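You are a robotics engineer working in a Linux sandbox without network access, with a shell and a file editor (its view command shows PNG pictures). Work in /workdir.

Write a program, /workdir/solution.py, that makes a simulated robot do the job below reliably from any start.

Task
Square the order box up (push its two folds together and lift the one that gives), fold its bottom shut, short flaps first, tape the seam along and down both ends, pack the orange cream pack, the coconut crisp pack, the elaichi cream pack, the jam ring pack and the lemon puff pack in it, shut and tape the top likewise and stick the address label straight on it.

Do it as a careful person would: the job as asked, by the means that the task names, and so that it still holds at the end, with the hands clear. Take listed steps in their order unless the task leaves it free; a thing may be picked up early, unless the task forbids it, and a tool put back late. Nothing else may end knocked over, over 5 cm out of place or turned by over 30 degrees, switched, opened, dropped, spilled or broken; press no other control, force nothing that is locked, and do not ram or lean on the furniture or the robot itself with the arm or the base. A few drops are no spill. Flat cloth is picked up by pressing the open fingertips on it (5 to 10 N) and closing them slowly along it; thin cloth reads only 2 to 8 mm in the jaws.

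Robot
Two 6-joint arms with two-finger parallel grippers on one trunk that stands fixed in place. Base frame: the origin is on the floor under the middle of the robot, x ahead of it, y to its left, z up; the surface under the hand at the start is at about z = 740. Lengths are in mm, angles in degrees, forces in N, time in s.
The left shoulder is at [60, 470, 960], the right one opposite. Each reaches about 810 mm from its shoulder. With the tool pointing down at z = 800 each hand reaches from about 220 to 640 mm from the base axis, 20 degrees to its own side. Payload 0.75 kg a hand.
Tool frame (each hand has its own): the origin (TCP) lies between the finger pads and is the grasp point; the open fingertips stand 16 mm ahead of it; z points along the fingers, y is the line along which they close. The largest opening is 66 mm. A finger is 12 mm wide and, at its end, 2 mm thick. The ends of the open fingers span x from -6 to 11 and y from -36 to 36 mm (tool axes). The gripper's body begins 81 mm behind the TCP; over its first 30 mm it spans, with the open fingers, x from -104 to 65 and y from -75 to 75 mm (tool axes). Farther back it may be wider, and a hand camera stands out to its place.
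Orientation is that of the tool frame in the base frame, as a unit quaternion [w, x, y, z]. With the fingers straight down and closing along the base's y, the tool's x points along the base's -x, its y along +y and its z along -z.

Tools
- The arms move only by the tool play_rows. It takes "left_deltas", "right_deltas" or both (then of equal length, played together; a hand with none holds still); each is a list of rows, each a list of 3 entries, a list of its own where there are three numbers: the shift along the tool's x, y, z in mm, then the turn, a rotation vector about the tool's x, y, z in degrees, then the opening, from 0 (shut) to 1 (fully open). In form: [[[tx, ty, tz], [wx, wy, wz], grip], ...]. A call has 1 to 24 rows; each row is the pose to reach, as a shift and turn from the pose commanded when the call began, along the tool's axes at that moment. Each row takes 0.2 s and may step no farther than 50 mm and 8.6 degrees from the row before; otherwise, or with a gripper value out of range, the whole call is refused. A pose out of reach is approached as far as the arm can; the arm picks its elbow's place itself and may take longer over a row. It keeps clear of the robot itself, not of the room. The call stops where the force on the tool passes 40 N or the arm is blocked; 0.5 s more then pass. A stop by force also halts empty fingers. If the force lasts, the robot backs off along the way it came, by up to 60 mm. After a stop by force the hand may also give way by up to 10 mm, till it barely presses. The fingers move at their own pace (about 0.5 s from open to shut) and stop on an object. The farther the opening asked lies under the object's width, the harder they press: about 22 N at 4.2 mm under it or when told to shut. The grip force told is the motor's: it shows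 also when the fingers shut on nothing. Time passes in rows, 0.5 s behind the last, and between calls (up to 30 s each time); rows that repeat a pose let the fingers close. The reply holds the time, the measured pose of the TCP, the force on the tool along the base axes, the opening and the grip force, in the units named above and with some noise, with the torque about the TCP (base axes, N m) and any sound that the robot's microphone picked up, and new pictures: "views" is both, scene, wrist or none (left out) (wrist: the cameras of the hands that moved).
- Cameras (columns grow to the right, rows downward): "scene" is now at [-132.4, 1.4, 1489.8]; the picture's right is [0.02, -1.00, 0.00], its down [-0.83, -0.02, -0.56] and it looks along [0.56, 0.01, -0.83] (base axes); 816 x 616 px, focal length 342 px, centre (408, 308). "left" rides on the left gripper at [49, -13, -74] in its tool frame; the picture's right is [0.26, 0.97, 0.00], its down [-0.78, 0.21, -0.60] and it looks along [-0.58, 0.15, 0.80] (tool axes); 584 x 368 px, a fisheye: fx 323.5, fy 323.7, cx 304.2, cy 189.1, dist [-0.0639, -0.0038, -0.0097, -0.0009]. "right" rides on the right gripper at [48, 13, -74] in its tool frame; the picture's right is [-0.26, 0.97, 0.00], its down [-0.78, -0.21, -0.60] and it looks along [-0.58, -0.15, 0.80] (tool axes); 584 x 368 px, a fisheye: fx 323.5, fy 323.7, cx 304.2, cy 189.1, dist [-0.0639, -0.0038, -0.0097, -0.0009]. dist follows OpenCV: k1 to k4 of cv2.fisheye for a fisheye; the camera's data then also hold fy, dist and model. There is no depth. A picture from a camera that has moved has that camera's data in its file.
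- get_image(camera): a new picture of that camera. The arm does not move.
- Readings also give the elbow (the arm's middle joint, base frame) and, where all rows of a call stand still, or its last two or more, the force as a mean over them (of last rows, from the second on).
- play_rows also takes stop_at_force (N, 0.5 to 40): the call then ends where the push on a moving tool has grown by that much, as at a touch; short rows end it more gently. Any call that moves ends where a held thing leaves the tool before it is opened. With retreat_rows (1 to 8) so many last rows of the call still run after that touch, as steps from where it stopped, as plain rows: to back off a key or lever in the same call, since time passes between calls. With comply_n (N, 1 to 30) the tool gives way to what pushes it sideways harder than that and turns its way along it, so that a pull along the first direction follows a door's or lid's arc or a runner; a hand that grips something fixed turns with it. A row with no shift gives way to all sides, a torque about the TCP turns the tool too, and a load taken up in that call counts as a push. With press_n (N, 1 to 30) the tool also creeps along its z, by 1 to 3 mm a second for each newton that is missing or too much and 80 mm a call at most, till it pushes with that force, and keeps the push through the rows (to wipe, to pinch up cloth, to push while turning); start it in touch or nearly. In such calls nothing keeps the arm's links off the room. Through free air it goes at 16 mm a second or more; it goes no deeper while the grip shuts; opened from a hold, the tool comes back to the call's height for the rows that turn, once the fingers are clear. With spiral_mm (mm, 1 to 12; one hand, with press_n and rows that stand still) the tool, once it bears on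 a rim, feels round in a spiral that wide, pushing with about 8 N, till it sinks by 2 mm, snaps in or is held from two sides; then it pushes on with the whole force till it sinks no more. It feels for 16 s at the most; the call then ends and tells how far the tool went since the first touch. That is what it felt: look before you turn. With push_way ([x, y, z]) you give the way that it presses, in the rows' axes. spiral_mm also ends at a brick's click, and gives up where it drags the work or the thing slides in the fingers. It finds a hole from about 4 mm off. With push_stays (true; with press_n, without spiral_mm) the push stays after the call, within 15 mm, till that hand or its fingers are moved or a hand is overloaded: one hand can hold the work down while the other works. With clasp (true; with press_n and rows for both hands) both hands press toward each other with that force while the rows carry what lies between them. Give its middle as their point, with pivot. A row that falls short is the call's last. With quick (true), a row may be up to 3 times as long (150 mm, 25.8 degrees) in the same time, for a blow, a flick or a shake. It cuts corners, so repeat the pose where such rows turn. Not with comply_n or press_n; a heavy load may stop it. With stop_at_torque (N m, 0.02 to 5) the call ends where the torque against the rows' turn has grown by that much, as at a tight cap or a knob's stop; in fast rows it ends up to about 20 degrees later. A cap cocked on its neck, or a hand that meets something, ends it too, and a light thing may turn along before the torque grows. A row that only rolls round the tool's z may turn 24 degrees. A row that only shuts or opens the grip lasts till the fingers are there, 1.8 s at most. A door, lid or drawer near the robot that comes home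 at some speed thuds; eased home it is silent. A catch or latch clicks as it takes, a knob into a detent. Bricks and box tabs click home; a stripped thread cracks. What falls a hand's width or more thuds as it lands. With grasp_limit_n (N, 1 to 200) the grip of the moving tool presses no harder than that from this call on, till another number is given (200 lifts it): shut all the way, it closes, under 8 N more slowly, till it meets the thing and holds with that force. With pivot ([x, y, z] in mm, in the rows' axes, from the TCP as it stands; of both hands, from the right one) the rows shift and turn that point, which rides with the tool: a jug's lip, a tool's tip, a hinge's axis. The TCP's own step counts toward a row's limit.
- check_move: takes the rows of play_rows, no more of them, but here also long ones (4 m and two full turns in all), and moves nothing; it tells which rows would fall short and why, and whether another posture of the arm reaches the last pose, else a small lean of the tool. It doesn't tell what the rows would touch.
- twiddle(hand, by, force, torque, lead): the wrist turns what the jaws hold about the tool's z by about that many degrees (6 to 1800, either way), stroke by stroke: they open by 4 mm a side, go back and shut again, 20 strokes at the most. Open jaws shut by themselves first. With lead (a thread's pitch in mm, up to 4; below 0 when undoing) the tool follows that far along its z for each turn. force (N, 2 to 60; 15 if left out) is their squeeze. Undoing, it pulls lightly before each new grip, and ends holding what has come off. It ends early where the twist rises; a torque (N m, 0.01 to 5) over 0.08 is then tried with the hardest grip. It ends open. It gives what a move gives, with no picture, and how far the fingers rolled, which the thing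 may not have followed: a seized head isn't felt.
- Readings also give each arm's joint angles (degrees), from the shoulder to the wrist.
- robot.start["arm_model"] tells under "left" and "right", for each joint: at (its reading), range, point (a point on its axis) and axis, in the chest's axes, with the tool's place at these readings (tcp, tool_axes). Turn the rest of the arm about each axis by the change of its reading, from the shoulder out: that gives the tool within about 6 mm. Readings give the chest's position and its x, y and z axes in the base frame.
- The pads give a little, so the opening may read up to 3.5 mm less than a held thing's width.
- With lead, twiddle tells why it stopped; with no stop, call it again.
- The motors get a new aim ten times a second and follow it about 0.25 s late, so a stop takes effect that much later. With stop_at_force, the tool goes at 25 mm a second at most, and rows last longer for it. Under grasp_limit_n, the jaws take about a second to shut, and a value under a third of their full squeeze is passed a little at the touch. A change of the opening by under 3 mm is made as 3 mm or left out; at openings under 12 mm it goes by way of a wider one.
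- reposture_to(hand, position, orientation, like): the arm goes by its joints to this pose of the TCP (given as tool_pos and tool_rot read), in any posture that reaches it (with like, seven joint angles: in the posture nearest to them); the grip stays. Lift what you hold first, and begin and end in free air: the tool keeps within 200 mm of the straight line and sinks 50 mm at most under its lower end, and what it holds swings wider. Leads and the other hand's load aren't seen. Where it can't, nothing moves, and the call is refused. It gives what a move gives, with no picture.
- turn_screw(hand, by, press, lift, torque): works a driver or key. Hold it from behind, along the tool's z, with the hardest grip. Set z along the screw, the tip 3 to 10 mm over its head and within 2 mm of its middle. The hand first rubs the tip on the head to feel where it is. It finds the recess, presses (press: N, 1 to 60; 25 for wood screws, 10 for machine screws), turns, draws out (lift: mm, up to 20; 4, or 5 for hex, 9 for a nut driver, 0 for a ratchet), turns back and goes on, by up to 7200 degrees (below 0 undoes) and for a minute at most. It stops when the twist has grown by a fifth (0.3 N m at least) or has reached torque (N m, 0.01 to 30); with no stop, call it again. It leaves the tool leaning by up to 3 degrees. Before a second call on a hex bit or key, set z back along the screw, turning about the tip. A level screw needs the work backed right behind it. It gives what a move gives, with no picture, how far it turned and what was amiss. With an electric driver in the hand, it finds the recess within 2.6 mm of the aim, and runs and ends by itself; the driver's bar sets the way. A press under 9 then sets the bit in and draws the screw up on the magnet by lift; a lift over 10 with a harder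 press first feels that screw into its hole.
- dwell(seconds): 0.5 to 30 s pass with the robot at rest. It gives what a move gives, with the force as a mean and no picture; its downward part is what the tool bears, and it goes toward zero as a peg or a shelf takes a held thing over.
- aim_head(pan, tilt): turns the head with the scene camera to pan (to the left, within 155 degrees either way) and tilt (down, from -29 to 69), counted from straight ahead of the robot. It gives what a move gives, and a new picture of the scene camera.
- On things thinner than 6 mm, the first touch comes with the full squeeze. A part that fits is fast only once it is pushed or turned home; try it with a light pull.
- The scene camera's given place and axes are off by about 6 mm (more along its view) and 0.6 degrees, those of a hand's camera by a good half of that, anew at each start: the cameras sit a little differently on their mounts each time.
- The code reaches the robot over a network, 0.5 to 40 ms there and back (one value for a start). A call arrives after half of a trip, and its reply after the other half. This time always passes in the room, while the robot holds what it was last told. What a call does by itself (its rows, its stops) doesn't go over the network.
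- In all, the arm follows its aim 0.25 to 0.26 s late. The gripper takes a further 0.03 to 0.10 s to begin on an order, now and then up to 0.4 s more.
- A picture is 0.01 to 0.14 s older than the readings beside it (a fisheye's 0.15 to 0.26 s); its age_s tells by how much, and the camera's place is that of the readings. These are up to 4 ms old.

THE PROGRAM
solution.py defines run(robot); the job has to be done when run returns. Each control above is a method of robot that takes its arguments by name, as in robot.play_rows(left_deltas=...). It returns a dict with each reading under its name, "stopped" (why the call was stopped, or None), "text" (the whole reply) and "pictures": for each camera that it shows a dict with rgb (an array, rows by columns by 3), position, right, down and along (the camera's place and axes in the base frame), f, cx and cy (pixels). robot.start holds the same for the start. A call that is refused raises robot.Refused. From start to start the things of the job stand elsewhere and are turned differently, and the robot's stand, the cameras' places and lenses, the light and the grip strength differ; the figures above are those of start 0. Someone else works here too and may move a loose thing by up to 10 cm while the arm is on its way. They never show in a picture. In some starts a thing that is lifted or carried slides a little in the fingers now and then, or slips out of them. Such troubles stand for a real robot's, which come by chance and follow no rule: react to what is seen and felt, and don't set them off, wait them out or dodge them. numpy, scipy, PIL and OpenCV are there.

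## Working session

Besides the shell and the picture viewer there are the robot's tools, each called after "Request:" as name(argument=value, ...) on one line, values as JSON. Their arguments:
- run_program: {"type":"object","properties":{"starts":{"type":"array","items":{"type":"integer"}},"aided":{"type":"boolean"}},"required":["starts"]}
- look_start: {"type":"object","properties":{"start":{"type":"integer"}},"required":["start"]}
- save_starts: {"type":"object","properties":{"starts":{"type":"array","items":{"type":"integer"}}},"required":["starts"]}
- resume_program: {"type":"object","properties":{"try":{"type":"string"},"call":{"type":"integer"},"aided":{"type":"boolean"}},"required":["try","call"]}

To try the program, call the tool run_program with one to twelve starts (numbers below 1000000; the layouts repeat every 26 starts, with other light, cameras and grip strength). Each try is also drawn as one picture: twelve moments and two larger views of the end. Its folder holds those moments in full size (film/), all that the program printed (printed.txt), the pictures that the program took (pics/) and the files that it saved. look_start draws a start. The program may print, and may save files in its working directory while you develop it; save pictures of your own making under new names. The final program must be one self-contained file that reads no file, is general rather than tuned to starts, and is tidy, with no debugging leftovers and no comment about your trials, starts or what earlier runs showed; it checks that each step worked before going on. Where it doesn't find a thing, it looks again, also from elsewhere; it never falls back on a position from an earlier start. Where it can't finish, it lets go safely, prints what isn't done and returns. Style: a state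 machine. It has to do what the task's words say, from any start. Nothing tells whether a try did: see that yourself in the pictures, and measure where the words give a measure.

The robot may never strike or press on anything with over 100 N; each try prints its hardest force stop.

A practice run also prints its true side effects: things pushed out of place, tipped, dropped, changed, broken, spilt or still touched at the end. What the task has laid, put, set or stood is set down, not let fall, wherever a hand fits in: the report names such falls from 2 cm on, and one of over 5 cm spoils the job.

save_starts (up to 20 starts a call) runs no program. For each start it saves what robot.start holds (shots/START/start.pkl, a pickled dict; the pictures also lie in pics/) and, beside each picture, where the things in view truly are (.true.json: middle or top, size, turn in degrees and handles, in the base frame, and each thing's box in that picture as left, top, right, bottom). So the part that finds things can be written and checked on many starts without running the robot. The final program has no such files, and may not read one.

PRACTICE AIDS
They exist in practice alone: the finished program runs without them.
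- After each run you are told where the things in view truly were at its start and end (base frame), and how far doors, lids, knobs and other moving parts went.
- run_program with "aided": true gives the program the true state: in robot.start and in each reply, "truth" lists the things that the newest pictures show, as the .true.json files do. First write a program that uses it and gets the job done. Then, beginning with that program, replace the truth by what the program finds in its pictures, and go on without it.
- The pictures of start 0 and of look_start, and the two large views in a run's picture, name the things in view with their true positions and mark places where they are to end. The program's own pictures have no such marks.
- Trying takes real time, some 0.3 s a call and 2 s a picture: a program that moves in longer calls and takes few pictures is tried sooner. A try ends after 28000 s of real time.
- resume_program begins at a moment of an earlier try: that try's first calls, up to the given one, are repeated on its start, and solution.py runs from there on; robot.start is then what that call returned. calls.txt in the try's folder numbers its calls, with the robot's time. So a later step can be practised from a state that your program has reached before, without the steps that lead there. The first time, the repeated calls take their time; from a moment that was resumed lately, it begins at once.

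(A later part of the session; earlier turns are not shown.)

```bash
cd /workdir && cat src/a_geom.py src/b_arms.py
```

```text
from collections import Counter
from contextlib import suppress
from dataclasses import dataclass, replace
from functools import cached_property, partial

import cv2
import numpy as np
from scipy.ndimage import map_coordinates
from scipy.spatial.distance import cdist
from scipy.spatial.transform import Rotation

X, Y, Z = np.eye(3)
TABLE = 740.0


class Trouble(Exception):
    """A step did not give the result that it should have."""


# ---------------------------------------------------------------- geometry

def vec(*values):
    return np.array(values, float)


def unit(v):
    return np.asarray(v, float) / np.linalg.norm(v)


def sind(a):
    return np.sin(np.radians(a))


def cosd(a):
    return np.cos(np.radians(a))


def wrap(a, period=360.0):
    return (a + period / 2) % period - period / 2


def heading(v):
    return np.degrees(np.arctan2(v[1], v[0]))


def turn(v):
    """Rotation matrix of a rotation vector in degrees."""
    return cv2.Rodrigues(np.radians(np.asarray(v, float)))[0]


def turn_of(R):
    return np.degrees(Rotation.from_matrix(R).as_rotvec())


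def frame(z, y):
    """Tool axes from the way the fingers point and the line they close along."""
    z = unit(z)
    y = unit(y - z * (y @ z))
    return np.column_stack([np.cross(y, z), y, z])


def from_quat(q):
    return Rotation.from_quat([q[1], q[2], q[3], q[0]]).as_matrix()


def to_quat(R):
    x, y, z, w = Rotation.from_matrix(R).as_quat().tolist()
    return [w, x, y, z]


# -------------------------------------------------------------- kinematics
# Joints: waist, shoulder, elbow, forearm roll, wrist pitch, wrist roll.

UPPER_ARM, FOREARM, HAND, ELBOW_CRANK = 305.9, 300.0, 200.0, 11.25
JOINT_LOW = vec(-175, -104, 2, -175, -105, -175)
JOINT_HIGH = vec(175, 70, 178, 175, 126, 175)


def chain(shoulder, q):
    """Tool position and axes, and a point and the axis of each joint."""
    waist = turn(Z * q[0])
    elbow = shoulder + waist @ vec(sind(q[1] + ELBOW_CRANK), 0, cosd(q[1] + ELBOW_CRANK)) * UPPER_ARM
    fore = waist @ turn(Y * (q[1] + q[2] - 90))
    wrist = elbow + FOREARM * fore[:, 0]
    rolled = fore @ turn(X * q[3])
    hand = rolled @ turn(Y * q[4]) @ turn(X * q[5])
    R = np.column_stack([-hand[:, 2], hand[:, 1], hand[:, 0]])
    points = np.array([shoulder, shoulder, elbow, wrist, wrist, wrist])
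    axes = np.array([Z, waist[:, 1], waist[:, 1], fore[:, 0], rolled[:, 1], hand[:, 0]])
    return wrist + HAND * R[:, 2], R, points, axes


def jacobian(shoulder, q, at):
    """Shift of a point (mm) and turn (degrees) for a degree of each joint."""
    _, _, points, axes = chain(shoulder, q)
    return np.vstack([np.radians(np.cross(axes, at - points)).T, axes.T])


def postures(shoulder, p, R):
    """Both wrist postures that give a tool pose; none if it is out of reach."""
    w = p - HAND * R[:, 2] - shoulder
    d = np.linalg.norm(w)
    if not 60 < d < UPPER_ARM + FOREARM - 0.5:
        return []
    lift = np.degrees(np.arccos((UPPER_ARM ** 2 + d * d - FOREARM ** 2) / (2 * UPPER_ARM * d)))
    bend = np.degrees(np.arccos((d * d - UPPER_ARM ** 2 - FOREARM ** 2) / (2 * UPPER_ARM * FOREARM)))
    arm = [heading(w), np.degrees(np.arctan2(np.hypot(w[0], w[1]), w[2])) - lift - ELBOW_CRANK, bend + ELBOW_CRANK]
    fore = turn(Z * arm[0]) @ turn(Y * (arm[1] + arm[2] - 90))
    M = fore.T @ np.column_stack([R[:, 2], R[:, 1], -R[:, 0]])
    a, b, c = np.degrees([np.arctan2(M[1, 0], -M[2, 0]), np.arccos(np.clip(M[0, 0], -1, 1)),
                          np.arctan2(M[0, 1], M[0, 2])])
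    return [vec(*arm, a, b, c), vec(*arm, wrap(a + 180), -b, wrap(c + 180))]


def joint_room(q):
    """Degrees left to the nearest joint limit."""
    return min((q - JOINT_LOW).min(), (JOINT_HIGH - q).min())


# ----------------------------------------------------------------- cameras

class View:
    """A picture with the pose and the lens of the camera that took it."""

    def __init__(self, picture):
        self.rgb = picture['rgb']
        self.p = np.array(picture['position'], float)
        u, _, vt = np.linalg.svd(np.column_stack([picture['right'], picture['down'], picture['along']]))
        self.R = u @ vt
        self.focal = vec(picture['f'], picture.get('fy', picture['f']))
        self.centre = vec(picture['cx'], picture['cy'])
        self.dist = picture.get('dist')

    def _stretch(self, angle):
        a2, k = angle * angle, self.dist
        return 1 + a2 * (k[0] + a2 * (k[1] + a2 * (k[2] + a2 * k[3])))

    def pixel(self, points):
        q = (np.asarray(points, float) - self.p) @ self.R
        if self.dist is None:
            return q[..., :2] / np.maximum(q[..., 2:], 1.0) * self.focal + self.centre
        r = np.hypot(q[..., 0], q[..., 1]) + 1e-9
        angle = np.arctan2(r, q[..., 2])
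        scale = angle * self._stretch(np.minimum(angle, 1.15)) / r
        return q[..., :2] * scale[..., None] * self.focal + self.centre

    def ray(self, pixels):
        m = (np.asarray(pixels, float) - self.centre) / self.focal
        if self.dist is None:
            q = np.concatenate([m, np.ones_like(m[..., :1])], -1)
        else:
            r = np.linalg.norm(m, axis=-1, keepdims=True) + 1e-9
            angle = r
            for _ in range(10):
                angle = r / self._stretch(np.minimum(angle, 1.15))
            q = np.concatenate([m / r * np.sin(angle), np.cos(angle)], -1)
        q = q @ self.R.T
        return q / np.linalg.norm(q, axis=-1, keepdims=True)

    def on_level(self, pixels, z):
        d = self.ray(pixels)
        return self.p + d * (z - self.p[2]) / d[..., 2:]


# -------------------------------------------------------------------- arms

TIP = 16.0                                              # fingertips ahead of the TCP
SAG = vec(0, 0.15, -0.10, 0, 0, 0)                      # motors rest this far off their aim ...
SAG_PER_NM = vec(0, 0.145, 0.155, 0.45, 0.30, 0.5)      # ... and this much more under load
GIVE_PER_NM = vec(0.8, 0.21, 0.25, 0.9, 0.45, 4.5)       # what they give to a push on the tool
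DRAG = vec(0.08, 0.20, 0.14, 0.17, 0.25, 0.30)          # friction makes them trail by this ...
DRAG_PER_NM = vec(0, 0.085, 0.105, 0.40, 0.05, 0.3)     # ... and by this much more under load
MOST_TORQUE = 10.0                                      # the shoulder cannot bear much more (N m)


class Arm:
    """One arm. Poses are true ones: joint offsets, sag and friction are allowed for here."""

    def __init__(self, name, reading):
        self.name = name
        self.side = 1 if name == 'left' else -1
        self.signs = vec(-1, 1, 1, -1, 1, -1) if name == 'left' else np.ones(6)
        self.shoulder = np.array(reading['chest position']) + reading['arm_model'][name]['point'][1]
        self.offset = np.zeros(6)
        self.mount = (np.zeros(3), np.eye(3))
        self.way = np.zeros(6)
        self.push = np.zeros(3)
        self.hold(None)
        self.read(reading)
        self.grip = min(1.0, self.opening / 66)
        self.aim = (self.read_p, self.read_R)
        self.goal_q = self.q

    def hold(self, thing, weight=0.0, middle=TIP * Z, contact=TIP * Z, corners=(), underside=Z):
        """Notes what the hand holds, with its points and the side that is to stay down, in tool axes."""
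        self.holds, self.load, self.contact, self.underside = thing, (weight, middle), contact, underside
        self.carried = np.reshape(corners, (-1, 3))

    def read(self, reading):
        self.motors = np.array(reading[self.name + '_joint angles'])[[0, 1, 3, 4, 5, 6]] * self.signs
        self.read_p = np.array(reading[self.name + '_tool_pos'])
        self.read_R = from_quat(reading[self.name + '_tool_rot'])
        self.force = np.array(reading[self.name + '_wrist_force'])
        self.opening = reading[self.name + '_opening']

    @property
    def q(self):
        return self.motors + self.offset

    @property
    def pose(self):
        """Where the tool is."""
        p, R = chain(self.shoulder, self.q)[:2]
        p0, R0 = chain(self.shoulder, self.motors)[:2]
        return self.read_p + p - p0, R @ R0.T @ self.read_R

    @property
    def goal(self):
        """Where the tool was last sent."""
        return chain(self.shoulder, self.goal_q)[:2]

    @property
    def lag(self):
        """How far the tool is held off its goal."""
        return self.pose[0] - self.goal[0]

    def solve(self, p, R, near=None):
        """The joint angles for a pose that lie nearest to the given ones."""
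        near = self.goal_q if near is None else near
        found = postures(self.shoulder, p, R)
        if not found:
            raise Trouble(f'the {self.name} arm cannot reach {np.round(p)}')
        return min(found, key=lambda q: np.abs(q - near).sum())

    def torque(self, q):
        """What the weight of the arm and its load puts on each joint (N m)."""
        p, R, points, axes = chain(self.shoulder, q)
        shoulder, elbow, wrist = points[1:4]
        weights = [((shoulder + elbow) / 2, 7.8, 2), (elbow + 0.35 * (wrist - elbow), 3.1, 3),
                   (elbow + 0.8 * (wrist - elbow), 3.9, 4), (wrist + 40 * R[:, 2], 1.2, 5),
                   (wrist + 100 * R[:, 2] - 10 * R[:, 0], 6.4, 6), (p + R @ self.load[1], self.load[0], 6)]
        torque = np.zeros(6)
        for at, newtons, joints in weights:
            torque[:joints] += newtons / 1000 * (np.cross(at - points, -Z) * axes).sum(1)[:joints]
        return torque

    def give(self, q):
        """How the joints yield (degrees) to a newton along each axis at the point of contact."""
        p, R, points, axes = chain(self.shoulder, q)
        return GIVE_PER_NM[:, None] * np.cross(axes, p + R @ self.contact - points) / 1000

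    @property
    def felt(self):
        """The force with which the tool pushes, from how far the joints are held off their aim."""
        give, off = self.give(self.q), self.q - self.goal_q
        trust = 1 / vec(0.1, 0.2, 0.2, 0.3, 0.25, 0.5)
        return self.push - np.linalg.lstsq(give * trust[:, None], off * trust, rcond=None)[0]

    def command(self, q, way, push):
        """The pose to command so that the joints, moving this way, rest at q and push with this force."""
        torque = self.torque(q)
        lead = (DRAG + DRAG_PER_NM * np.abs(torque)) * way - SAG - SAG_PER_NM * torque + self.give(q) @ push
        return chain(self.shoulder, q - self.offset + lead)[:2]

    def plan(self, path):
        """Rows (joints, way, commanded pose, grip, push) along a path of (position, axes, grip, push)."""
        q, way, rows = self.goal_q, self.way, []
        for p, R, grip, push in path:
            new = self.solve(p, R, q)
            if joint_room(new - self.offset) < 1 or np.abs(new - q).max() > 22:
                raise Trouble(f'the {self.name} arm has no posture for {np.round(p)}')
            q, way = new, np.clip(way + (new - q) / 0.15, -1, 1)
            rows.append((q, way, self.command(q, way, push), grip, push))
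        return rows


class Body:
    """The robot: both arms and the cameras."""

    def __init__(self, robot):
        self.robot = robot
        self.left, self.right = self.arms = Arm('left', robot.start), Arm('right', robot.start)
        self.head_shift, self.head_turn = np.zeros(3), np.eye(3)
        self.gains = {}
        self.blocks = {}
        self.heard = ''

    def call(self, name, **arguments):
        try:
            reply = getattr(self.robot, name)(**arguments)
        except self.robot.Refused as refusal:
            raise Trouble(f'{name} was refused: {refusal}') from None
        if 'left_tool_pos' in reply:
            for arm in self.arms:
                arm.read(reply)
        self.heard += str(reply.get('heard', ''))
        return reply

    def look(self, arm=None):
        """A picture from an arm's camera or, with none, from the head's."""
        name = arm.name if arm else 'scene'
        self.call('dwell', seconds=0.5)
        view = View(self.call('get_image', camera=name)['pictures'][name])
        view.arm, view.gains = arm, self.gains.get(name)
        if arm is None:
            view.p, view.R = view.p + self.head_shift, self.head_turn @ view.R
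        else:
            p, view.tool = arm.pose
            to_true = view.tool @ arm.read_R.T
            view.p = p + to_true @ (view.p - arm.read_p) + view.tool @ arm.mount[0]
            view.R = view.tool @ arm.mount[1] @ arm.read_R.T @ view.R
            view.q = arm.q
        return view

    def swing(self, arm, q, splits=3):
        """Takes an arm through free air to these joint angles, in halves if the whole way is refused."""
        way = np.clip(arm.way + (q - arm.q) / 0.15, -1, 1)
        p, R = arm.command(q, way, np.zeros(3))
        like = np.insert((q - arm.offset) * arm.signs, 2, 0.0)
        try:
            reply = self.call('reposture_to', hand=arm.name, position=p.tolist(), orientation=to_quat(R),
                              like=like.tolist())
        except Trouble:
            if not splits:
                raise
            self.swing(arm, (arm.goal_q + q) / 2, splits - 1)
            return self.swing(arm, q, splits - 1)
        arm.goal_q, arm.way, arm.aim, arm.push = q, way, (p, R), np.zeros(3)
        if reply['stopped']:
            arm.goal_q, arm.aim = arm.q, (arm.read_p, arm.read_R)
            raise Trouble(f'the {arm.name} arm was stopped on its way')

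    def glide(self, arm, q, legs):
        """Takes the point of contact along a straight line by the joints, which also gets past a straight wrist."""
        start = arm.goal_q
        ends = [p + R @ arm.contact for p, R, *_ in (chain(arm.shoulder, start), chain(arm.shoulder, q))]
        for k in np.linspace(0, 1, legs + 1)[1:]:
            now = start + (q - start) * k
            for _ in range(10):
                p, R = chain(arm.shoulder, now)[:2]
                at = p + R @ arm.contact
                now[:3] += np.linalg.solve(jacobian(arm.shoulder, now, at)[:3, :3], ends[0] + (ends[1] - ends[0]) * k - at)
            self.swing(arm, now)

    def move(self, routes, step=24.0, spin=6.0, wait=0):
        """Moves arms in step along their lists of (position, axes, grip, push); None keeps a value."""
        paths = {arm: [(*arm.goal, arm.grip, arm.push)] for arm in routes}
        for i in range(max(map(len, routes.values()))):
            legs, count = {}, 1
            for arm, route in routes.items():
                old = paths[arm][-1]
                new = tuple(route[min(i, len(route) - 1)]) + (None,) * 3
                p, R, grip, push = (was if now is None else now for was, now in zip(old, new))
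                shift, twist, more = p - old[0], turn_of(old[1].T @ R), push - old[3]
                legs[arm] = (old, shift, twist, grip, more)
                count = max(count, np.linalg.norm(shift) / step + np.linalg.norm(more) / 3,
                            np.linalg.norm(twist) / spin + np.linalg.norm(more) / 10)
            count = int(np.ceil(count - 1e-6))
            for arm, (old, shift, twist, grip, more) in legs.items():
                paths[arm] += [(old[0] + shift * k / count, old[1] @ turn(twist * k / count), grip,
                                old[3] + more * k / count) for k in range(1, count + 1)]
        plans = {arm: arm.plan(path[1:] + path[-1:] * wait) for arm, path in paths.items()}
        for first in range(0, len(next(iter(plans.values()))), 24):
            self._play({arm: rows[first:first + 24] for arm, rows in plans.items()})

    def _play(self, plans):
        deltas = {arm.name + '_deltas': [[(arm.aim[1].T @ (p - arm.aim[0])).tolist(),
                                          turn_of(arm.aim[1].T @ R).tolist(), float(grip)]
                                         for _, _, (p, R), grip, _ in rows] for arm, rows in plans.items()}
        reply = self.call('play_rows', **deltas)
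        if reply['stopped'] or any('out of reach' in key for key in reply):
            for arm, rows in plans.items():
                _, arm.way, _, arm.grip, _ = min(rows, key=lambda row: np.abs(row[0] - arm.q).sum())
                arm.goal_q, arm.aim, arm.push = arm.q, (arm.read_p, arm.read_R), np.zeros(3)
            for arm in plans:
                with suppress(Trouble):
                    self.swing(arm, arm.q, splits=0)
            raise Trouble(reply['stopped'] or 'a hand fell short of its path')
        for arm, rows in plans.items():
            arm.goal_q, arm.way, arm.aim, arm.grip, arm.push = rows[-1]

    def go(self, arm, *route, **options):
        self.move({arm: route}, **options)

    def both(self, *pairs, **options):
        self.move(dict(zip(self.arms, zip(*pairs))), **options)

    def grip(self, arm, grip, wait=3):
        self.go(arm, (None, None, grip), wait=wait)

    def lift_off(self, arm, *shifts):
        """Ends a push and takes the hand through these shifts from where it is."""
        p, R = arm.goal
        self.go(arm, (p, R, None, np.zeros(3)), *[(p + shift, R) for shift in shifts], step=15)
```

```bash
cd /workdir && cat src/d_paths.py src/g_poses.py tap.py mk.sh o.sh c.sh ed.py
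```

```text
# ------------------------------------------------------- ways through free air

class Block:
    """A box-shaped piece of the room that the arms keep out of."""

    def __init__(self, centre, size, axes=np.eye(3)):
        self.centre, self.half, self.axes = np.asarray(centre, float), np.asarray(size, float) / 2, axes

    def distance(self, points):
        over = np.abs((points - self.centre) @ self.axes) - self.half
        return np.linalg.norm(np.maximum(over, 0), axis=-1) + np.minimum(over.max(-1), 0)


FURNITURE = [Block((600, 0, TABLE - 200), (2000, 2000, 400)), Block((-330, 0, 433), (1000, 1400, 800)),
             Block((-170, 0, 1200), (200, 200, 800))]


def lattice(xs, ys, zs):
    return np.stack(np.meshgrid(xs, ys, zs), -1).reshape(-1, 3).astype(float)


PALM = np.vstack([lattice((-22, 22), np.linspace(-76, 76, 7), (-97, -71)), lattice((40, 62), (-24, 24), (-90, -70)),
                  lattice((-42, 20), (-35, 0, 35), (-120, -150, -175, -200)),
                  *(lattice([x], (-23, 23), [z]) for x, z in ((-100, -92), (-117, -117), (-80, -135), (-70, -100)))])
FINGER = vec((-4, 1, 17), (8, 1, 17), (-11, 10, 0), (11, 10, 0), (-19, 20, -25), (16, 20, -25), (-27, 25, -48),
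             (27, 25, -48), (-19, 5, -25), (16, 5, -25))


def outline(arm, q):
    """Balls (centres and radii) that cover an arm and what it carries."""
    p, R, joints, _ = chain(arm.shoulder, q)
    finger = FINGER + Y * arm.grip * 33
    hand = p + np.vstack([PALM, finger, finger * (1, -1, 1), arm.carried]) @ R.T
    links = np.vstack([np.linspace(joints[1], joints[2], 7), np.linspace(joints[2], joints[3], 9)])
    return np.vstack([hand, links]), np.repeat((0.0, 40.0), (len(hand), len(links)))


def clearance(body, arm, q):
    """How far an arm at these joint angles stays from the room and from the other arm."""
    points, radii = outline(arm, q)
    other = body.left if arm is body.right else body.right
    others, other_radii = outline(other, other.goal_q)
    room = min((block.distance(points) - radii).min() for block in FURNITURE + list(body.blocks.values()))
    return min(room, (cdist(points, others) - radii[:, None] - other_radii).min() - 10)


def joint_gap(one, other):
    return np.abs((other - one) * (3, 3, 2, 1, 1, 0.6)).sum(-1)


def leg_is_free(body, arm, one, other):
    """Whether the straight way between two nodes (joint angles, margin) keeps its distance and spares what is carried."""
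    count = int(joint_gap(one[0], other[0]) / 7) + 2
    strain = max(MOST_TORQUE, *(arm.torque(q)[1] + 0.1 for q, _ in (one, other)))
    for i in sorted(range(count), key=lambda i: -(i & -i)):
        q = one[0] + (other[0] - one[0]) * i / count
        margin = min(30, one[1] + 3 * i, other[1] + 3 * (count - i))
        if (clearance(body, arm, q) < margin or (chain(arm.shoulder, q)[1] @ arm.underside)[2] > 0.55
                or arm.torque(q)[1] > strain):
            return False
    return True


def find_way(body, arm, goal):
    """Joint angles to pass through on a free way to the goal: two trees of ways grow towards each other."""
    def node(q):
        return q, min(30, clearance(body, arm, q) - 3)

    def nearest(tree, q):
        return min(tree, key=lambda way: joint_gap(way[-1][0], q))

    def shortened(way):
        last = next(i for i in range(len(way) - 1, 0, -1) if i == 1 or leg_is_free(body, arm, way[0], way[i]))
        return [way[last][0]] + (shortened(way[last:]) if last < len(way) - 1 else [])

    random, ends = np.random.default_rng(0), [node(arm.goal_q), node(goal)]
    if leg_is_free(body, arm, *ends):
        return [goal]
    trees = [[[end]] for end in ends]
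    for attempt in range(3000):
        own, other = trees[attempt % 2], trees[1 - attempt % 2]
        q = goal + (arm.goal_q - goal) * random.uniform(0, 1, 2).repeat(3)
        q[:3] += (REST[arm.name][:3] - q[:3]) * random.uniform(0, 1)
        q = q + random.normal(0, 1, 6) * (15, 12, 12, 25, 25, 25) * min(2, attempt / 30)
        way = nearest(own, q)
        new = node(way[-1][0] + (q - way[-1][0]) * min(1, random.uniform(30, 200) / joint_gap(way[-1][0], q)))
        if joint_room(new[0]) < 8 or abs(new[0][4]) < 10 or new[1] < min(30, way[-1][1] + 5) or arm.torque(new[0])[1] > MOST_TORQUE:
            continue
        if leg_is_free(body, arm, way[-1], new):
            own.append(way + [new])
            rest = nearest(other, new[0])
            if leg_is_free(body, arm, new, rest[-1]):
                way = own[-1] + rest[::-1]
                return shortened(way[::-1] if attempt % 2 else way)
    raise Trouble(f'the {arm.name} arm finds no free way')


def travel(body, arm, goal):
    """Takes an arm to these joint angles without touching anything."""
    for end in find_way(body, arm, goal):
        start = arm.goal_q
        count = int(np.abs((end - start) / (40, 30, 30, 50, 40, 70)).max()) + 1
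        for q in np.linspace(start, end, count + 1)[1:]:
            body.swing(arm, q)


def posture_for(arm, route, margin=4):
    """Joint angles for the first pose of a route from which the arm can follow all of it with most room."""
    rated = []
    for first in postures(arm.shoulder, *route[0][:2]):
        q, room = first, joint_room(first)
        for (p0, R0, *_), (p1, R1, *_) in zip(route, route[1:]):
            twist = turn_of(R0.T @ R1)
            count = int(max(np.linalg.norm(p1 - p0) / 30, np.linalg.norm(twist) / 6)) + 1
            for k in np.linspace(0, 1, count + 1)[1:]:
                found = postures(arm.shoulder, p0 + (p1 - p0) * k, R0 @ turn(twist * k))
                new = min(found, key=lambda near: np.abs(near - q).sum(), default=q + 90)
                room = min(room, joint_room(new), abs(new[4]) - 4, 2 * (22 - np.abs(new - q).max()))
                q = new
        if room > margin:
            rated.append((min(room, 20) - np.abs(first - arm.goal_q).sum() / 100, first))
    if not rated:
        raise Trouble(f'the {arm.name} arm has no posture for {np.round(route[0][0])}')
    return max(rated, key=lambda item: item[0])[1]


def reach(body, arm, route):
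    """Takes an arm to the first pose of a route, in a posture that can follow the rest of it."""
    travel(body, arm, posture_for(arm, route))


def peek(body, arm, target, way, distance):
    """A picture of a place from this distance, looking this way with a hand's camera."""
    along, down = unit(vec(-0.58, 0.15 * arm.side, 0.8)), unit(vec(-0.78, 0.21 * arm.side, -0.6))
    options = []
    for up in (Z, -Z, X, -X, Y, -Y):
        if abs(up @ unit(way)) < 0.9:
            R = frame(way, up) @ frame(along, down).T
            p = target - unit(way) * distance - R @ vec(48.5, -13 * arm.side, -74)
            options += [q for q in postures(arm.shoulder, p, R) if joint_room(q) > 6 and clearance(body, arm, q) > 25]
    if not options:
        raise Trouble(f'the {arm.name} arm cannot look at {np.round(target)}')
    travel(body, arm, min(options, key=lambda q: np.abs(q - arm.q).sum()))
    return body.look(arm)


# ------------------------------------------------------------- hand poses
# A pose is (position, axes, grip, push). "Along" is the box's length, towards its left end.

FREE = np.zeros(3)
HEEL, TOE = vec(-4, 0, 17), vec(8, 0, 17)               # the two corners of the fingertips
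PAD = vec(2, 0, 17)


def lean(side, angle):
    """The way of fingers that point down from a hand leaning over to one side."""
    return -Z * cosd(angle) - unit(side) * sind(angle)


def touch(point, R, contact, grip=None, push=FREE):
    """The pose that puts a point of the tool at a place."""
    return point - R @ contact, R, grip, push


def raised(pose, shift):
    return pose[0] + shift, pose[1], pose[2], FREE


def sweep(pose, keys, count=5):
    """Poses along straight stretches between lists of a pose function's arguments."""
    return [pose(*values) for one, other in zip(keys, keys[1:]) for values in np.linspace(one, other, count + 1)[1:]]


def on_folds(box, shear, force=0.0, left_lean=12.0, right_lean=0.0, gap=0.0):
    """The left fingertips standing on the table at one fold of the flat box, the right pushing and lifting the other."""
    along, across = box.level_axes
    fold = vec(box.x, box.y, TABLE) + 130 * along
    chord = -along * (260 + 180 * cosd(shear)) + Z * 176 * (sind(shear) - sind(2))
    out, rise = along * (4 * sind(shear) + gap), Z * np.interp(shear, (20, 70), (4, -5))
    return (touch(fold + out + along * 12 * cosd(left_lean), frame(lean(along, left_lean), across), HEEL, 0.8,
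                  along * (unit(chord) @ along) * force - Z * min(force, 3)),
            touch(fold + chord - out - 8 * along + rise, frame(lean(-along, right_lean), -across), TIP * Z, 0.8,
                  -unit(chord) * force))


def on_corner(box, shear, force):
    """The right hand bearing on the upper right corner of the box, which lies on its front wall."""
    along, across = box.level_axes
    up, out = -along * cosd(shear) + Z * sind(shear), -along * sind(shear) - Z * cosd(shear)
    point = vec(box.x, box.y, TABLE + 4) - 130 * along + 170 * up + out * (4 + 10 * np.tan(np.radians(max(0, 111 - shear))))
    return touch(point, frame(lean(along, 10), -across), TOE, 0.8, -up * force - out * min(force, 1.5))


def on_back(box, shear, force=0.0, gap=0.0):
    """The left hand pressing on the back wall of the box, which lies on its front wall."""
    along, across = box.level_axes
    point = vec(box.x, box.y, TABLE + 8 + gap) + along * (80 - 180 * cosd(shear)) + Z * 180 * sind(shear)
    return touch(point, frame(lean(along, 15), across), HEEL, 0.8, along * min(force, 1.5) * (shear < 100) - Z * force)


def on_lid(box, force=0.0, gap=0.0):
    """Both hands pressing on the upper face, to slide the box."""
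    along = box.level_axes[0]
    spots = (70, -230) if box.shear < 45 else (90, -90)
    return [touch(box.lid + along * spot + Z * gap, turn(Z * (box.yaw + twist)) @ frame(lean(X, 10), Y), HEEL, 0.8, -Z * force)
            for twist, spot in zip((-45, 180), spots)]


def on_flap_tops(box, grip, lift=0.0):
    """Both hands pinching the upright short flaps from above."""
    along, angles = box.level_axes[0], getattr(box, box.end)[1::2]
    return [(box.centre + side * along * (132 - 76 * sind(angle)) + Z * (49 + 76 * cosd(angle) + lift),
             frame(lean(side * Y - X, max(6, lift / 3)), along), grip, FREE) for side, angle in zip((1, -1), angles)]


def on_ends(middle, yaw, roll, dip, force=0.0, gap=0.0):
    """Both hands clasping the end walls: the left with shut fingers as a pivot, the right with open ones."""
    along, across, _ = turn(Z * yaw).T
    return [touch(middle + side * along * (133 + gap),
                  turn(across * -side * dip) @ turn(along * roll) @ frame(-side * along, side * across), PAD,
                  float(side < 0), -side * along * force) for side in (1, -1)]


def on_short_flap(box, side, angle, force=0.0, radius=58.0, gap=0.0):
    """A hand folding the short flap at one end; it can bend the flap on into the box."""
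    along, across = box.level_axes
    end = side * along
    normal = end * cosd(angle) + Z * sind(angle)
    early = np.clip(1 - angle / 60, 0, 1)
    way = lean(end, 15 + 15 * early) if side > 0 else lean(end * (1 - 0.7 * early) + across * early, 15 + 10 * early)
    point = box.centre + end * 130 + Z * 49 + radius * (Z * cosd(angle) - end * sind(angle)) + normal * (4 + gap)
    return touch(point, frame(way, side * across), TOE + (PAD - TOE) * np.clip((angle - 65) / 25, 0, 1), 0.5, -normal * force)


def pinning_short_flap(box, angle, force=0.0, radius=58.0, gap=0.0):
    """The right hand folding its short flap with shut fingers, which leave room for a long flap."""
    along, across = box.level_axes
    normal = -along * cosd(angle) + Z * sind(angle)
    point = (box.centre - along * 130 + Z * 49 + radius * (Z * cosd(angle) + along * sind(angle)) + normal * (4 + gap)
             + across * np.interp(radius, (25, 58), (12, 0)))
    return touch(point, frame(lean(-along, 30 * (1 - angle / 90)), along), vec(2, 2, 17), 0, -normal * force)


def on_long_flap(box, side, angle, force=0.0, gap=0.0, start=45.0):
    """The left (side -1) or right (side 1) hand folding a long flap; the left ends astride the seam."""
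    along, across = box.level_axes
    normal = side * across * cosd(angle) + Z * sind(angle)
    spot = np.interp(angle, (20, 50, 70, 85), (start, start + (45 - start) * 0.2, start + (45 - start) * 0.7, 45))
    spot -= side * np.interp(angle, (20, 45, 70, 85), (12, 20, 28, 30))
    if side < 0:
        tilt = np.interp(angle, (0, 20, 45, 70, 85, 90), (0, 5, 20, 20, 12, 0))
        R = turn(along * tilt) @ turn(Z * (min(box.yaw, 130) - 25)) @ frame(lean(X, 35 - angle / 4.5), Y)
        contact = TOE + (HEEL - TOE) * np.clip(angle / 60, 0, 1) - 24 * Y
    else:
        R = frame(lean(across - along * 0.6, 45), along)
        contact = min((HEEL, TOE), key=lambda corner: normal @ R @ corner)
    point = (box.centre + along * spot + side * across * 90 + Z * 53
             + 70 * (Z * cosd(angle) - side * across * sind(angle)) + normal * (4 + gap))
    return touch(point, R, contact, 0.72 * (side < 0), -normal * force)


def beside_seam(box, force=0.0, gap=0.0):
    """The left hand holding the box by the far edge of its upper face."""
    along, across = box.level_axes
    R = frame(lean(along / 2 - across, 18), along + across / 2)
    return touch(box.lid + along * 75 - across * 80 + Z * (2 + gap), R, HEEL, 0.1, -Z * force)


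def on_handle(gun):
    """The grasp of the gun's handle, aslant so that its end comes to rest against the hand."""
    ahead, aside, _ = gun.axes.T
    return gun.p - gun.axes @ GUN_GRASP, frame(lean(-ahead, GUN_SLANT), aside)


def gun_in_hand(slant, ahead=0.0, up=0.0):
    """The held gun's position and axes in the tool frame."""
    axes = turn(Y * (slant + 180))
    return axes @ (GUN_GRASP + (ahead, 0, up)), axes


def on_pack(point, way, grip=None):
    """The grasp of a pack whose length lies this way."""
    return touch(point, frame(lean(way, 20), np.cross(way, Z)), PACK_GRASP, grip)


def on_label(point, way, dip, grip=None):
    """The grasp of the label's edge, with one finger above it and one below."""
    return touch(point, frame(way * cosd(dip) - Z * sind(dip), Z), TIP * Z, grip)


GUN_GRASP, GUN_SLANT = vec(55.3, 17.3, 10), 30.0
PACK_GRASP = vec(2, 0, 13)
"""development tap around the robot: log, pictures, truth, snapshots"""
import os,sys,pickle,builtins,time
os.environ.setdefault('OMP_NUM_THREADS','1')
from lib import *
np.set_printoptions(precision=1,suppress=True,linewidth=220)
_out=[None]
def say(*a):
    builtins.print(*a,file=_out[0] or sys.stdout,flush=True)
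class Tap:
    def __init__(s,robot,n=0):
        _out[0]=open('out.txt','w'); s.robot=robot; s.Refused=robot.Refused; s.start=robot.start; s.n=n; s.truth={}; s.now={}; s.log=open('log.pkl','wb'); s.take('start',{},robot.start)
    def take(s,name,k,r):
        if r.get('truth'): s.now={t['name'].replace('order box ',''):t for t in r['truth']}; s.truth.update(s.now)
        for c,d in (r.get('pictures') or {}).items():
            os.makedirs('p',exist_ok=True); cv2.imwrite(f'p/{s.n:03d}_{c}.png',d['rgb'][...,::-1])
        s.reply=r; s.t=r.get('time',getattr(s,'t',0) if 't' in s.__dict__ else 0)
        rr={a:b for a,b in r.items() if a not in('pictures','text')}; rr['pictures']={c:{a:b for a,b in d.items() if a!='rgb'} for c,d in (r.get('pictures') or {}).items()}
        pickle.dump(dict(n=s.n,name=name,k=k,r=rr),s.log); s.log.flush()
    def __getattr__(s,name):
        def f(**k):
            try: r=getattr(s.robot,name)(**k)
            except s.Refused as e: say('REFUSED',name,e,I(k.get('like',[]))); raise
            s.n+=1; s.take(name,k,r); return r
        return f
def readlog(run):
    f=open(f'/workdir/runs/{run}/log.pkl','rb'); L=[]
    while True:
        try: L.append(pickle.load(f))
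        except EOFError: return L
SHOWQ=[False]
def I(v): return '('+' '.join(str(int(round(x))) for x in v)+')'
def armstr(a):
    p,R=a.pose; return f'{a.name[0].upper()}{I(p)} lag{I(a.lag)} push{I(a.felt)} F{I(a.force)} o{a.opening:.0f}'+(f' q{I(a.q)}' if SHOWQ[0] else '')
def extra(r):
    return {k:v for k,v in r.items() if k not in('text','pictures','truth','time','stopped','taken','arm_model') and not k.startswith(('left_','right_','chest','head')) and 'joints allow' not in k and 'stops so' not in k} or ''
VERB=[True]
_calls=[None]
def note(*a):
    if _calls[0] is None: _calls[0]=open('calls.log','w')
    builtins.print(*a,file=_calls[0],flush=True)
def where():
    import traceback
    return '/'.join(f'{t.name}:{t.lineno}' for t in traceback.extract_stack() if t.filename.endswith('lib.py') and t.name not in('run','move','go','both','_play','call','travel','reach','swing','<listcomp>','grip'))[-70:]
JOB=[None]
def tbox(job):
    try:
        b,e=truth_box(job.body.robot.now,job.box); return (bs(b) if b else '')+(f' e{e:.0f}' if 5<e<99 else '')+(f" tilt{job.body.robot.now['order box']['tilt']:.0f}" if 'order box' in job.body.robot.now and b and b.roll==90 else '')
    except Exception as x: return 'box?'
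def tthing(job,key):
    for n,t in job.body.robot.now.items():
        if key in n and 'tray' not in n and 'feeder' not in n: return f"{I(t.get('centre') or t.get('middle') or t.get('top'))} yaw{t.get('yaw',0):.1f} tilt{t.get('tilt',0):.0f}"
    return '?'
def save_job(job,state):
    t=job.body.robot; e=job.__dict__.pop('edges',None); job.body.robot=None; os.makedirs('snap',exist_ok=True)
    pickle.dump((job,state),open(f'snap/{t.n}.pkl','wb')); job.body.robot=t; job.edges=e
class Halt(BaseException): pass
UNTIL=[None]; MAXTROUBLE=[99]
STATES=[]
def _wrap():
    import lib,functools
    play,swing,look=Body._play,Body.swing,Body.look
    def _play(s,plans):
        try: play(s,plans)
        finally: note(s.robot.n,where(),' | '.join(armstr(a) for a in plans),(s.robot.reply['stopped'] or '')[:90],extra(s.robot.reply),tbox(JOB[0]) if JOB[0] and s.robot.now else '')
    def _swing(s,arm,q,*a,**k):
        try: swing(s,arm,q,*a,**k)
        finally: note(s.robot.n,where(),'swing',arm.name[0].upper()+I(arm.pose[0]),'q'+I(arm.q),(s.robot.reply['stopped'] or '')[:90],extra(s.robot.reply))
    def _look(s,arm=None):
        v=look(s,arm); v.n=s.robot.n; d={k:x for k,x in v.__dict__.items() if k not in('rgb','arm')}; d['name']=arm.name if arm else 'scene'; d['truth']=s.robot.now
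        os.makedirs('p',exist_ok=True)
        if JOB[0]: d['box']=JOB[0].box
        pickle.dump(d,open(f'p/{v.n:03d}_{d["name"]}.pkl','wb')); note(v.n,where(),'look',d['name'])
        return v
    Body._play,Body.swing,Body.look=_play,_swing,_look
    lib.print=lambda *a:(say('  !!',JOB[0].body.robot.n,*a),builtins.print(*a))
    def after(name,text):
        f=getattr(Job,name)
        @functools.wraps(f)
        def g(s,*a,**k):
            r=f(s,*a,**k); say('   ',s.body.robot.n,name,text(s,r,*a)); return r
        setattr(Job,name,g)
    after('see_box',lambda s,r,*a:f'{bs(s.box)} c{s.edges.clarity(s.box):.2f} T{tbox(s)}' if not DRY[0] else '')
    after('see_flaps',lambda s,r,*a:f'{bs(s.box)} T{tbox(s)}')
    after('see_shear',lambda s,r,*a:f'{bs(s.box)}')
    after('see_gun',lambda s,r:f'{I(s.gun.p)} {s.gun.yaw:.1f} T{tthing(s,"gun")}')
    after('see_pack',lambda s,r,n:f'{n} {I(r.p)} {r.yaw:.1f} T{tthing(s,n)}')
    after('see_gun_in_hand',lambda s,r:f'{I(s.right.pose[0]+s.right.pose[1]@s.gun_hold[0])} slant{wrap(turn_of(s.gun_hold[1]@turn(Y*180))[1]):.1f} {I(s.gun_hold[0])} T{tthing(s,"gun")}')
    after('roll_tape',lambda s,r,*a:f'{a[-1]} rips {r} {s.body.heard.count("snap")*"SNAP"} {armstr(s.right)}')
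    for name in Job.STATES if hasattr(Job,'STATES') else [n for n,f in vars(Job).items() if callable(f) and f.__code__.co_firstlineno>=Job.survey.__code__.co_firstlineno and f.__code__.co_argcount==1 and ('return self.' in __import__('inspect').getsource(f) or n=='return_gun') and not n.startswith('see_')]:
        def make(f,name):
            @functools.wraps(f)
            def g(s):
                key=(name,len(s.to_do)); s.tries[key]-=1; save_job(s,name); s.tries[key]+=1
                say(f'== {s.body.robot.n} {name} try{s.attempt} t={s.body.robot.t:.0f} real={time.time()-T0:.0f}',tbox(s) if s.body.robot.now else '')
                if UNTIL[0] and UNTIL[0](s,name): raise Halt
                try: return f(s)
                except Trouble as e:
                    import traceback
                    say('  !! at','/'.join(f'{t.name}:{t.lineno}' for t in traceback.extract_tb(e.__traceback__) if t.filename.endswith('lib.py')))
                    MAXTROUBLE[0]-=1
                    if MAXTROUBLE[0]<0: say('  !!',s.body.robot.n,e); raise Halt
                    raise
            return g
        setattr(Job,name,make(getattr(Job,name),name)); STATES.append(name)
DRY=[False]; T0=time.time()
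_wrap()
def dev(robot,run=None,n=0,until=None,troubles=99,state=None,before=None):
    """runs the job, from a snapshot if one is named"""
    if run:
        job,name=pickle.load(open(f'/workdir/runs/{run}/snap/{n}.pkl','rb')); job.body.robot=Tap(robot,n)
    else: job,name=Job(Tap(robot)),None
    JOB[0]=job; MAXTROUBLE[0]=troubles
    UNTIL[0]=(lambda s,name:name==until) if isinstance(until,str) else until
    name=state or name
    try:
        if before: before(job)
        job.run(name and getattr(job,name))
    except Halt:
        say('HALT',job.body.robot.n)
        if not DRY[0]: job.body.look()
    except Exception:
        import traceback; say(traceback.format_exc()[-1500:])
    say('END',job.body.robot.n,f't={job.body.robot.t:.0f} real={time.time()-T0:.0f}')
    return job
def loadview(f):
    f=f[:-4] if f[-4]=='.' else f
    v=View.__new__(View); v.__dict__.update(pickle.load(open(f+'.pkl','rb'))); v.rgb=cv2.imread(f+'.png')[...,::-1].copy(); v.arm=None; return v
def angles(b):
    T=b.robot.now
    say('   ANG',' '.join(f"{''.join(w[0] for w in n.split())}={t['now']:.3g}" for n,t in sorted(T.items()) if 'now' in t),'| box',*[T.get('order box',{}).get(k) for k in('centre','yaw','tilt')])
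def tell(b,*names):
    for n,t in b.robot.now.items():
        if any(k in n for k in names): say('   T',n,{k:v for k,v in t.items() if k not in('name','box','moves','shut_open')})
def save(f,im): cv2.imwrite(f,np.ascontiguousarray(im[...,::-1]))
def tip(p,R,g=None,f=None): return (p-TIP*R[:,2],R,g,f)
def lookpose(arm,target,direction,dist,up=Z):
    s=-arm.side; cam=vec(48.5,13*s,-74); al=unit([-0.58,-0.15*s,0.8]); dn=unit([-0.78,-0.21*s,-0.6])
    R=frame(direction,up)@frame(al,dn).T
    return np.array(target)-unit(direction)*dist-R@cam,R
def best(arm,p,R):
    qs=[q for q in postures(arm.shoulder,p,R) if joint_room(q)>4]
    if not qs: raise Trouble(f'no posture {p}')
    return max(qs,key=lambda q:q[4])
def ortho(v,o,ex,ey,xr,yr,s=2.0,grid=20):
    xs=np.arange(xr[0],xr[1],1/s); ys=np.arange(yr[0],yr[1],1/s)
    u=v.pixel(o+xs[None,:,None]*ex+ys[:,None,None]*ey).astype(np.float32); im=cv2.remap(v.rgb,u[...,0],u[...,1],cv2.INTER_CUBIC)
    if grid:
        gx=range(int(np.ceil(xr[0]/grid))*grid,int(xr[1]),grid); gy=range(int(np.ceil(yr[0]/grid))*grid,int(yr[1]),grid)
        for x in gx:
            for y in gy: cv2.circle(im,(int((x-xr[0])*s),int((y-yr[0])*s)),1,(0,255,255),-1)
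            if x%(2*grid)==0: cv2.putText(im,str(x),(int((x-xr[0])*s)-8,10),0,0.35,(0,255,255),1)
        for y in gy:
            if y%(2*grid)==0: cv2.putText(im,str(y),(0,int((y-yr[0])*s)+4),0,0.35,(0,255,255),1)
    return im
FRONT=[1]
def true_box(b,T=None):
    """centre and axes (length, width, height) of the squared box from the truth"""
    T=T or b.robot.now; P=[];Q=[]
    S={'front':vec(0,-1,0),'back':vec(0,1,0),'left':vec(1,0,0),'right':vec(-1,0,0)}
    for n,t in T.items():
        w=n.split(); c=t.get('centre') or t.get('middle')
        if n=='order box': w=['front','wall']
        if w[0] not in S or c is None: continue
        s=S[w[0]]; long=s[1]!=0; p=s*(92 if long else 132)
        if w[-1]=='flap':
            a=t['now']; u=Z*(1 if w[1]=='top' else -1); p=s*(90 if long else 130)+u*(53 if long else 49)+46*(u*cosd(a)-s*sind(a))+2*(s*cosd(a)+u*sind(a))
        P.append(p); Q.append(c)
        if n=='order box' and len([m for m in T if 'wall' in m or 'flap' in m])<4 and abs(c[2]-795)<20 and t['tilt']<5:
            u=turn(Z*t['yaw'])[:,0]*FRONT[0]; P+=[p+X*100,p-X*100,p+Z*50]; Q+=[np.array(c)+u*100,np.array(c)-u*100,np.array(c)+Z*50]
    P=np.array(P); Q=np.array(Q,float); u,_,vt=np.linalg.svd((Q-Q.mean(0)).T@(P-P.mean(0))); R=u@np.diag([1,1,np.linalg.det(u@vt)])@vt
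    p=Q.mean(0)-R@P.mean(0); return p,R,np.abs(P@R.T+p-Q).max()
def boxstr(b):
    T=b.robot.now
    try: p,R,e=true_box(b); s=f'box{I(p)} l{heading(R[:,0]):.0f}/{np.degrees(np.arcsin(R[2,0])):.0f} w/{np.degrees(np.arcsin(R[2,1])):.0f} h/{np.degrees(np.arcsin(R[2,2])):.0f} e{e:.0f}'
    except Exception as x: s='box?'
    return s+' '+' '.join(f"{''.join(w[0] for w in n.split())}={t['now']:.0f}" for n,t in sorted(T.items()) if 'now' in t and (abs(t['now'])>1.5) and n!='back wall')
def show(b,t='',*arms): say(b.robot.n,t,*[armstr(a) for a in arms],boxstr(b))
def truth_box(T,old=None):
    """Box record from a truth dict"""
    T={n.replace('order box ',''):t for n,t in T.items()}; N=('front','left','back','right')
    sh=[T[k]['now'] if k!='back wall' else 180-T[k]['now'] for k in('left wall','right wall','back wall') if k in T]
    fl={e:tuple(T.get(f'{n} {e} flap',{}).get('now',getattr(old,e)[i] if old else 0) for i,n in enumerate(N)) for e in('bottom','top')}
    sh=sh[0] if sh else (old.shear if old else 90); best=None
    for roll in(0,90,180,270):
        m=Box(0,0,0,roll,sh,**fl); P=[];Q=[]
        for i,n in enumerate(N):
            for k,j in((f'{n} wall' if i else 'order box',i),(f'{n} bottom flap',4+2*i),(f'{n} top flap',5+2*i)):
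                if k in T: P.append(m.panels[j].mean(0)); Q.append(T[k].get('centre') or T[k]['middle'])
        if len(P)<2: return None,99
        P=np.array(P); Q=np.array(Q,float); a=(P-P.mean(0))[:,:2]@[1,1j]; c=(Q-Q.mean(0))[:,:2]@[1,1j]; yaw=np.degrees(np.angle((c*a.conj()).sum()))
        R=turn(Z*yaw); t=Q.mean(0)-R@P.mean(0); e=np.abs(P@R.T+t*(1,1,0)-Q).max()
        if best is None or e<best[1]: best=(replace(m,x=t[0],y=t[1],yaw=yaw),e)
    return best
def bs(b): return f'[{b.x:.1f} {b.y:.1f} yaw{b.yaw:.1f} r{b.roll} s{b.shear:.0f} b{I(b.bottom)} t{I(b.top)}]' if b else 'None'
def draw_box(v,box,s=3,col=(0,255,255)):
    u=v.pixel(box.panels.reshape(-1,3)); a=np.maximum(u.min(0).astype(int)-15,0); c=u.max(0).astype(int)+15
    im=cv2.resize(v.rgb[a[1]:c[1],a[0]:c[0]],None,fx=s,fy=s,interpolation=cv2.INTER_CUBIC)
    for p in (v.pixel(box.edges(v.p).mean(1))-a+.5)*s-.5: cv2.circle(im,tuple(np.rint(p).astype(int).tolist()),1,col,-1)
    return im
def sheet(ims,cols,h,f='/workdir/tmp/m.png',names=None):
    ims=[cv2.resize(i,(int(i.shape[1]*h/i.shape[0]),h),interpolation=cv2.INTER_AREA) for i in ims]; w=max(i.shape[1] for i in ims); out=np.zeros((h*((len(ims)-1)//cols+1),w*cols,3),np.uint8)
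    for k,i in enumerate(ims):
        out[k//cols*h:k//cols*h+h,k%cols*w:k%cols*w+i.shape[1]]=i
        if names: cv2.putText(out,str(names[k]),(k%cols*w+2,k//cols*h+12),0,.45,(255,255,0),1)
    save(f,out)
def view010(s):
    L=readlog(f'010_start{s}'); e=[e for e in L if e['n']==2][0]['r']; d=dict(e['pictures']['scene']); d['rgb']=cv2.imread(f'/workdir/runs/010_start{s}/p/002_scene.png')[...,::-1].copy()
    v=View(d); v.truth={t['name']:t for t in e['truth']}; return v
def view010(s):
    d=pickle.load(open(f'/workdir/runs/010_start{s}/p/002_scene.pkl','rb')); d['rgb']=cv2.imread(f'/workdir/runs/010_start{s}/p/002_scene.png')[...,::-1].copy()
    v=View(d); v.arm=None; v.truth={t['name']:t for t in pickle.load(open(f'/workdir/runs/010_start{s}/log.pkl','rb'))[-1]['r']['truth']}; return v
#!/bin/bash
# mk.sh "args of dev()" -> writes the dev solution.py
./build.sh; printf 'import sys; sys.path.insert(0,"/workdir")\nfrom tap import *\n%b\ndef run(robot): dev(robot,%s)\n' "$2" "$1" > /workdir/solution.py
#!/bin/bash
# o.sh [run]: the dev log of a run
D=${1:+$(ls -d /workdir/runs/$1* | tail -1)}; D=${D:-$(ls -d /workdir/runs/* | tail -1)}; ln -sfn $D /workdir/last; echo $D; cut -c1-${W:-200} $D/out.txt | sed -E 's/ b\(0 0 0 0\)//g; s/ t\(0 0 0 0\)//g; s/ b\(90 90 90 90\)/ B/g; s/ t\(90 90 90 90\)/ T/g; s/ lag\([^)]*\)//g; s/ F\([^)]*\)//g' | tail -${N:-70}
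#!/bin/bash
# c.sh from to: the call log of the last run
awk -v a=$1 -v b=$2 '$1>=a && $1<=b' /workdir/last/calls.log | grep -v "${X:- swing }" | sed -E 's/ b\(0 0 0 0\)//g; s/ t\(0 0 0 0\)//g; s/ b\(90 90 90 90\)/ B/g; s/ t\(90 90 90 90\)/ T/g; s/ F\([^)]*\)//g; s/^([0-9]+) [^ ]*\/([a-z_]+:[0-9]+) /\1 \2 /' | cut -c1-${W:-230}
def sub(f,a,b,n=1):
    import glob
    f=glob.glob(f'/workdir/src/{f}_*.py')[0] if len(f)==1 else f
    s=open(f).read(); assert s.count(a)>=1,(f,a); assert n==0 or s.count(a)==n,(f,a,s.count(a)); open(f,'w').write(s.replace(a,b))
def between(f,a,b,new):
    """replaces from the start of a up to the start of b"""
    import glob
    f=glob.glob(f'/workdir/src/{f}_*.py')[0] if len(f)==1 else f
    s=open(f).read(); assert s.count(a)==1,(f,a,s.count(a)); i=s.index(a); j=s.index(b,i+1) if b else len(s); open(f,'w').write(s[:i]+new+s[j:])
```

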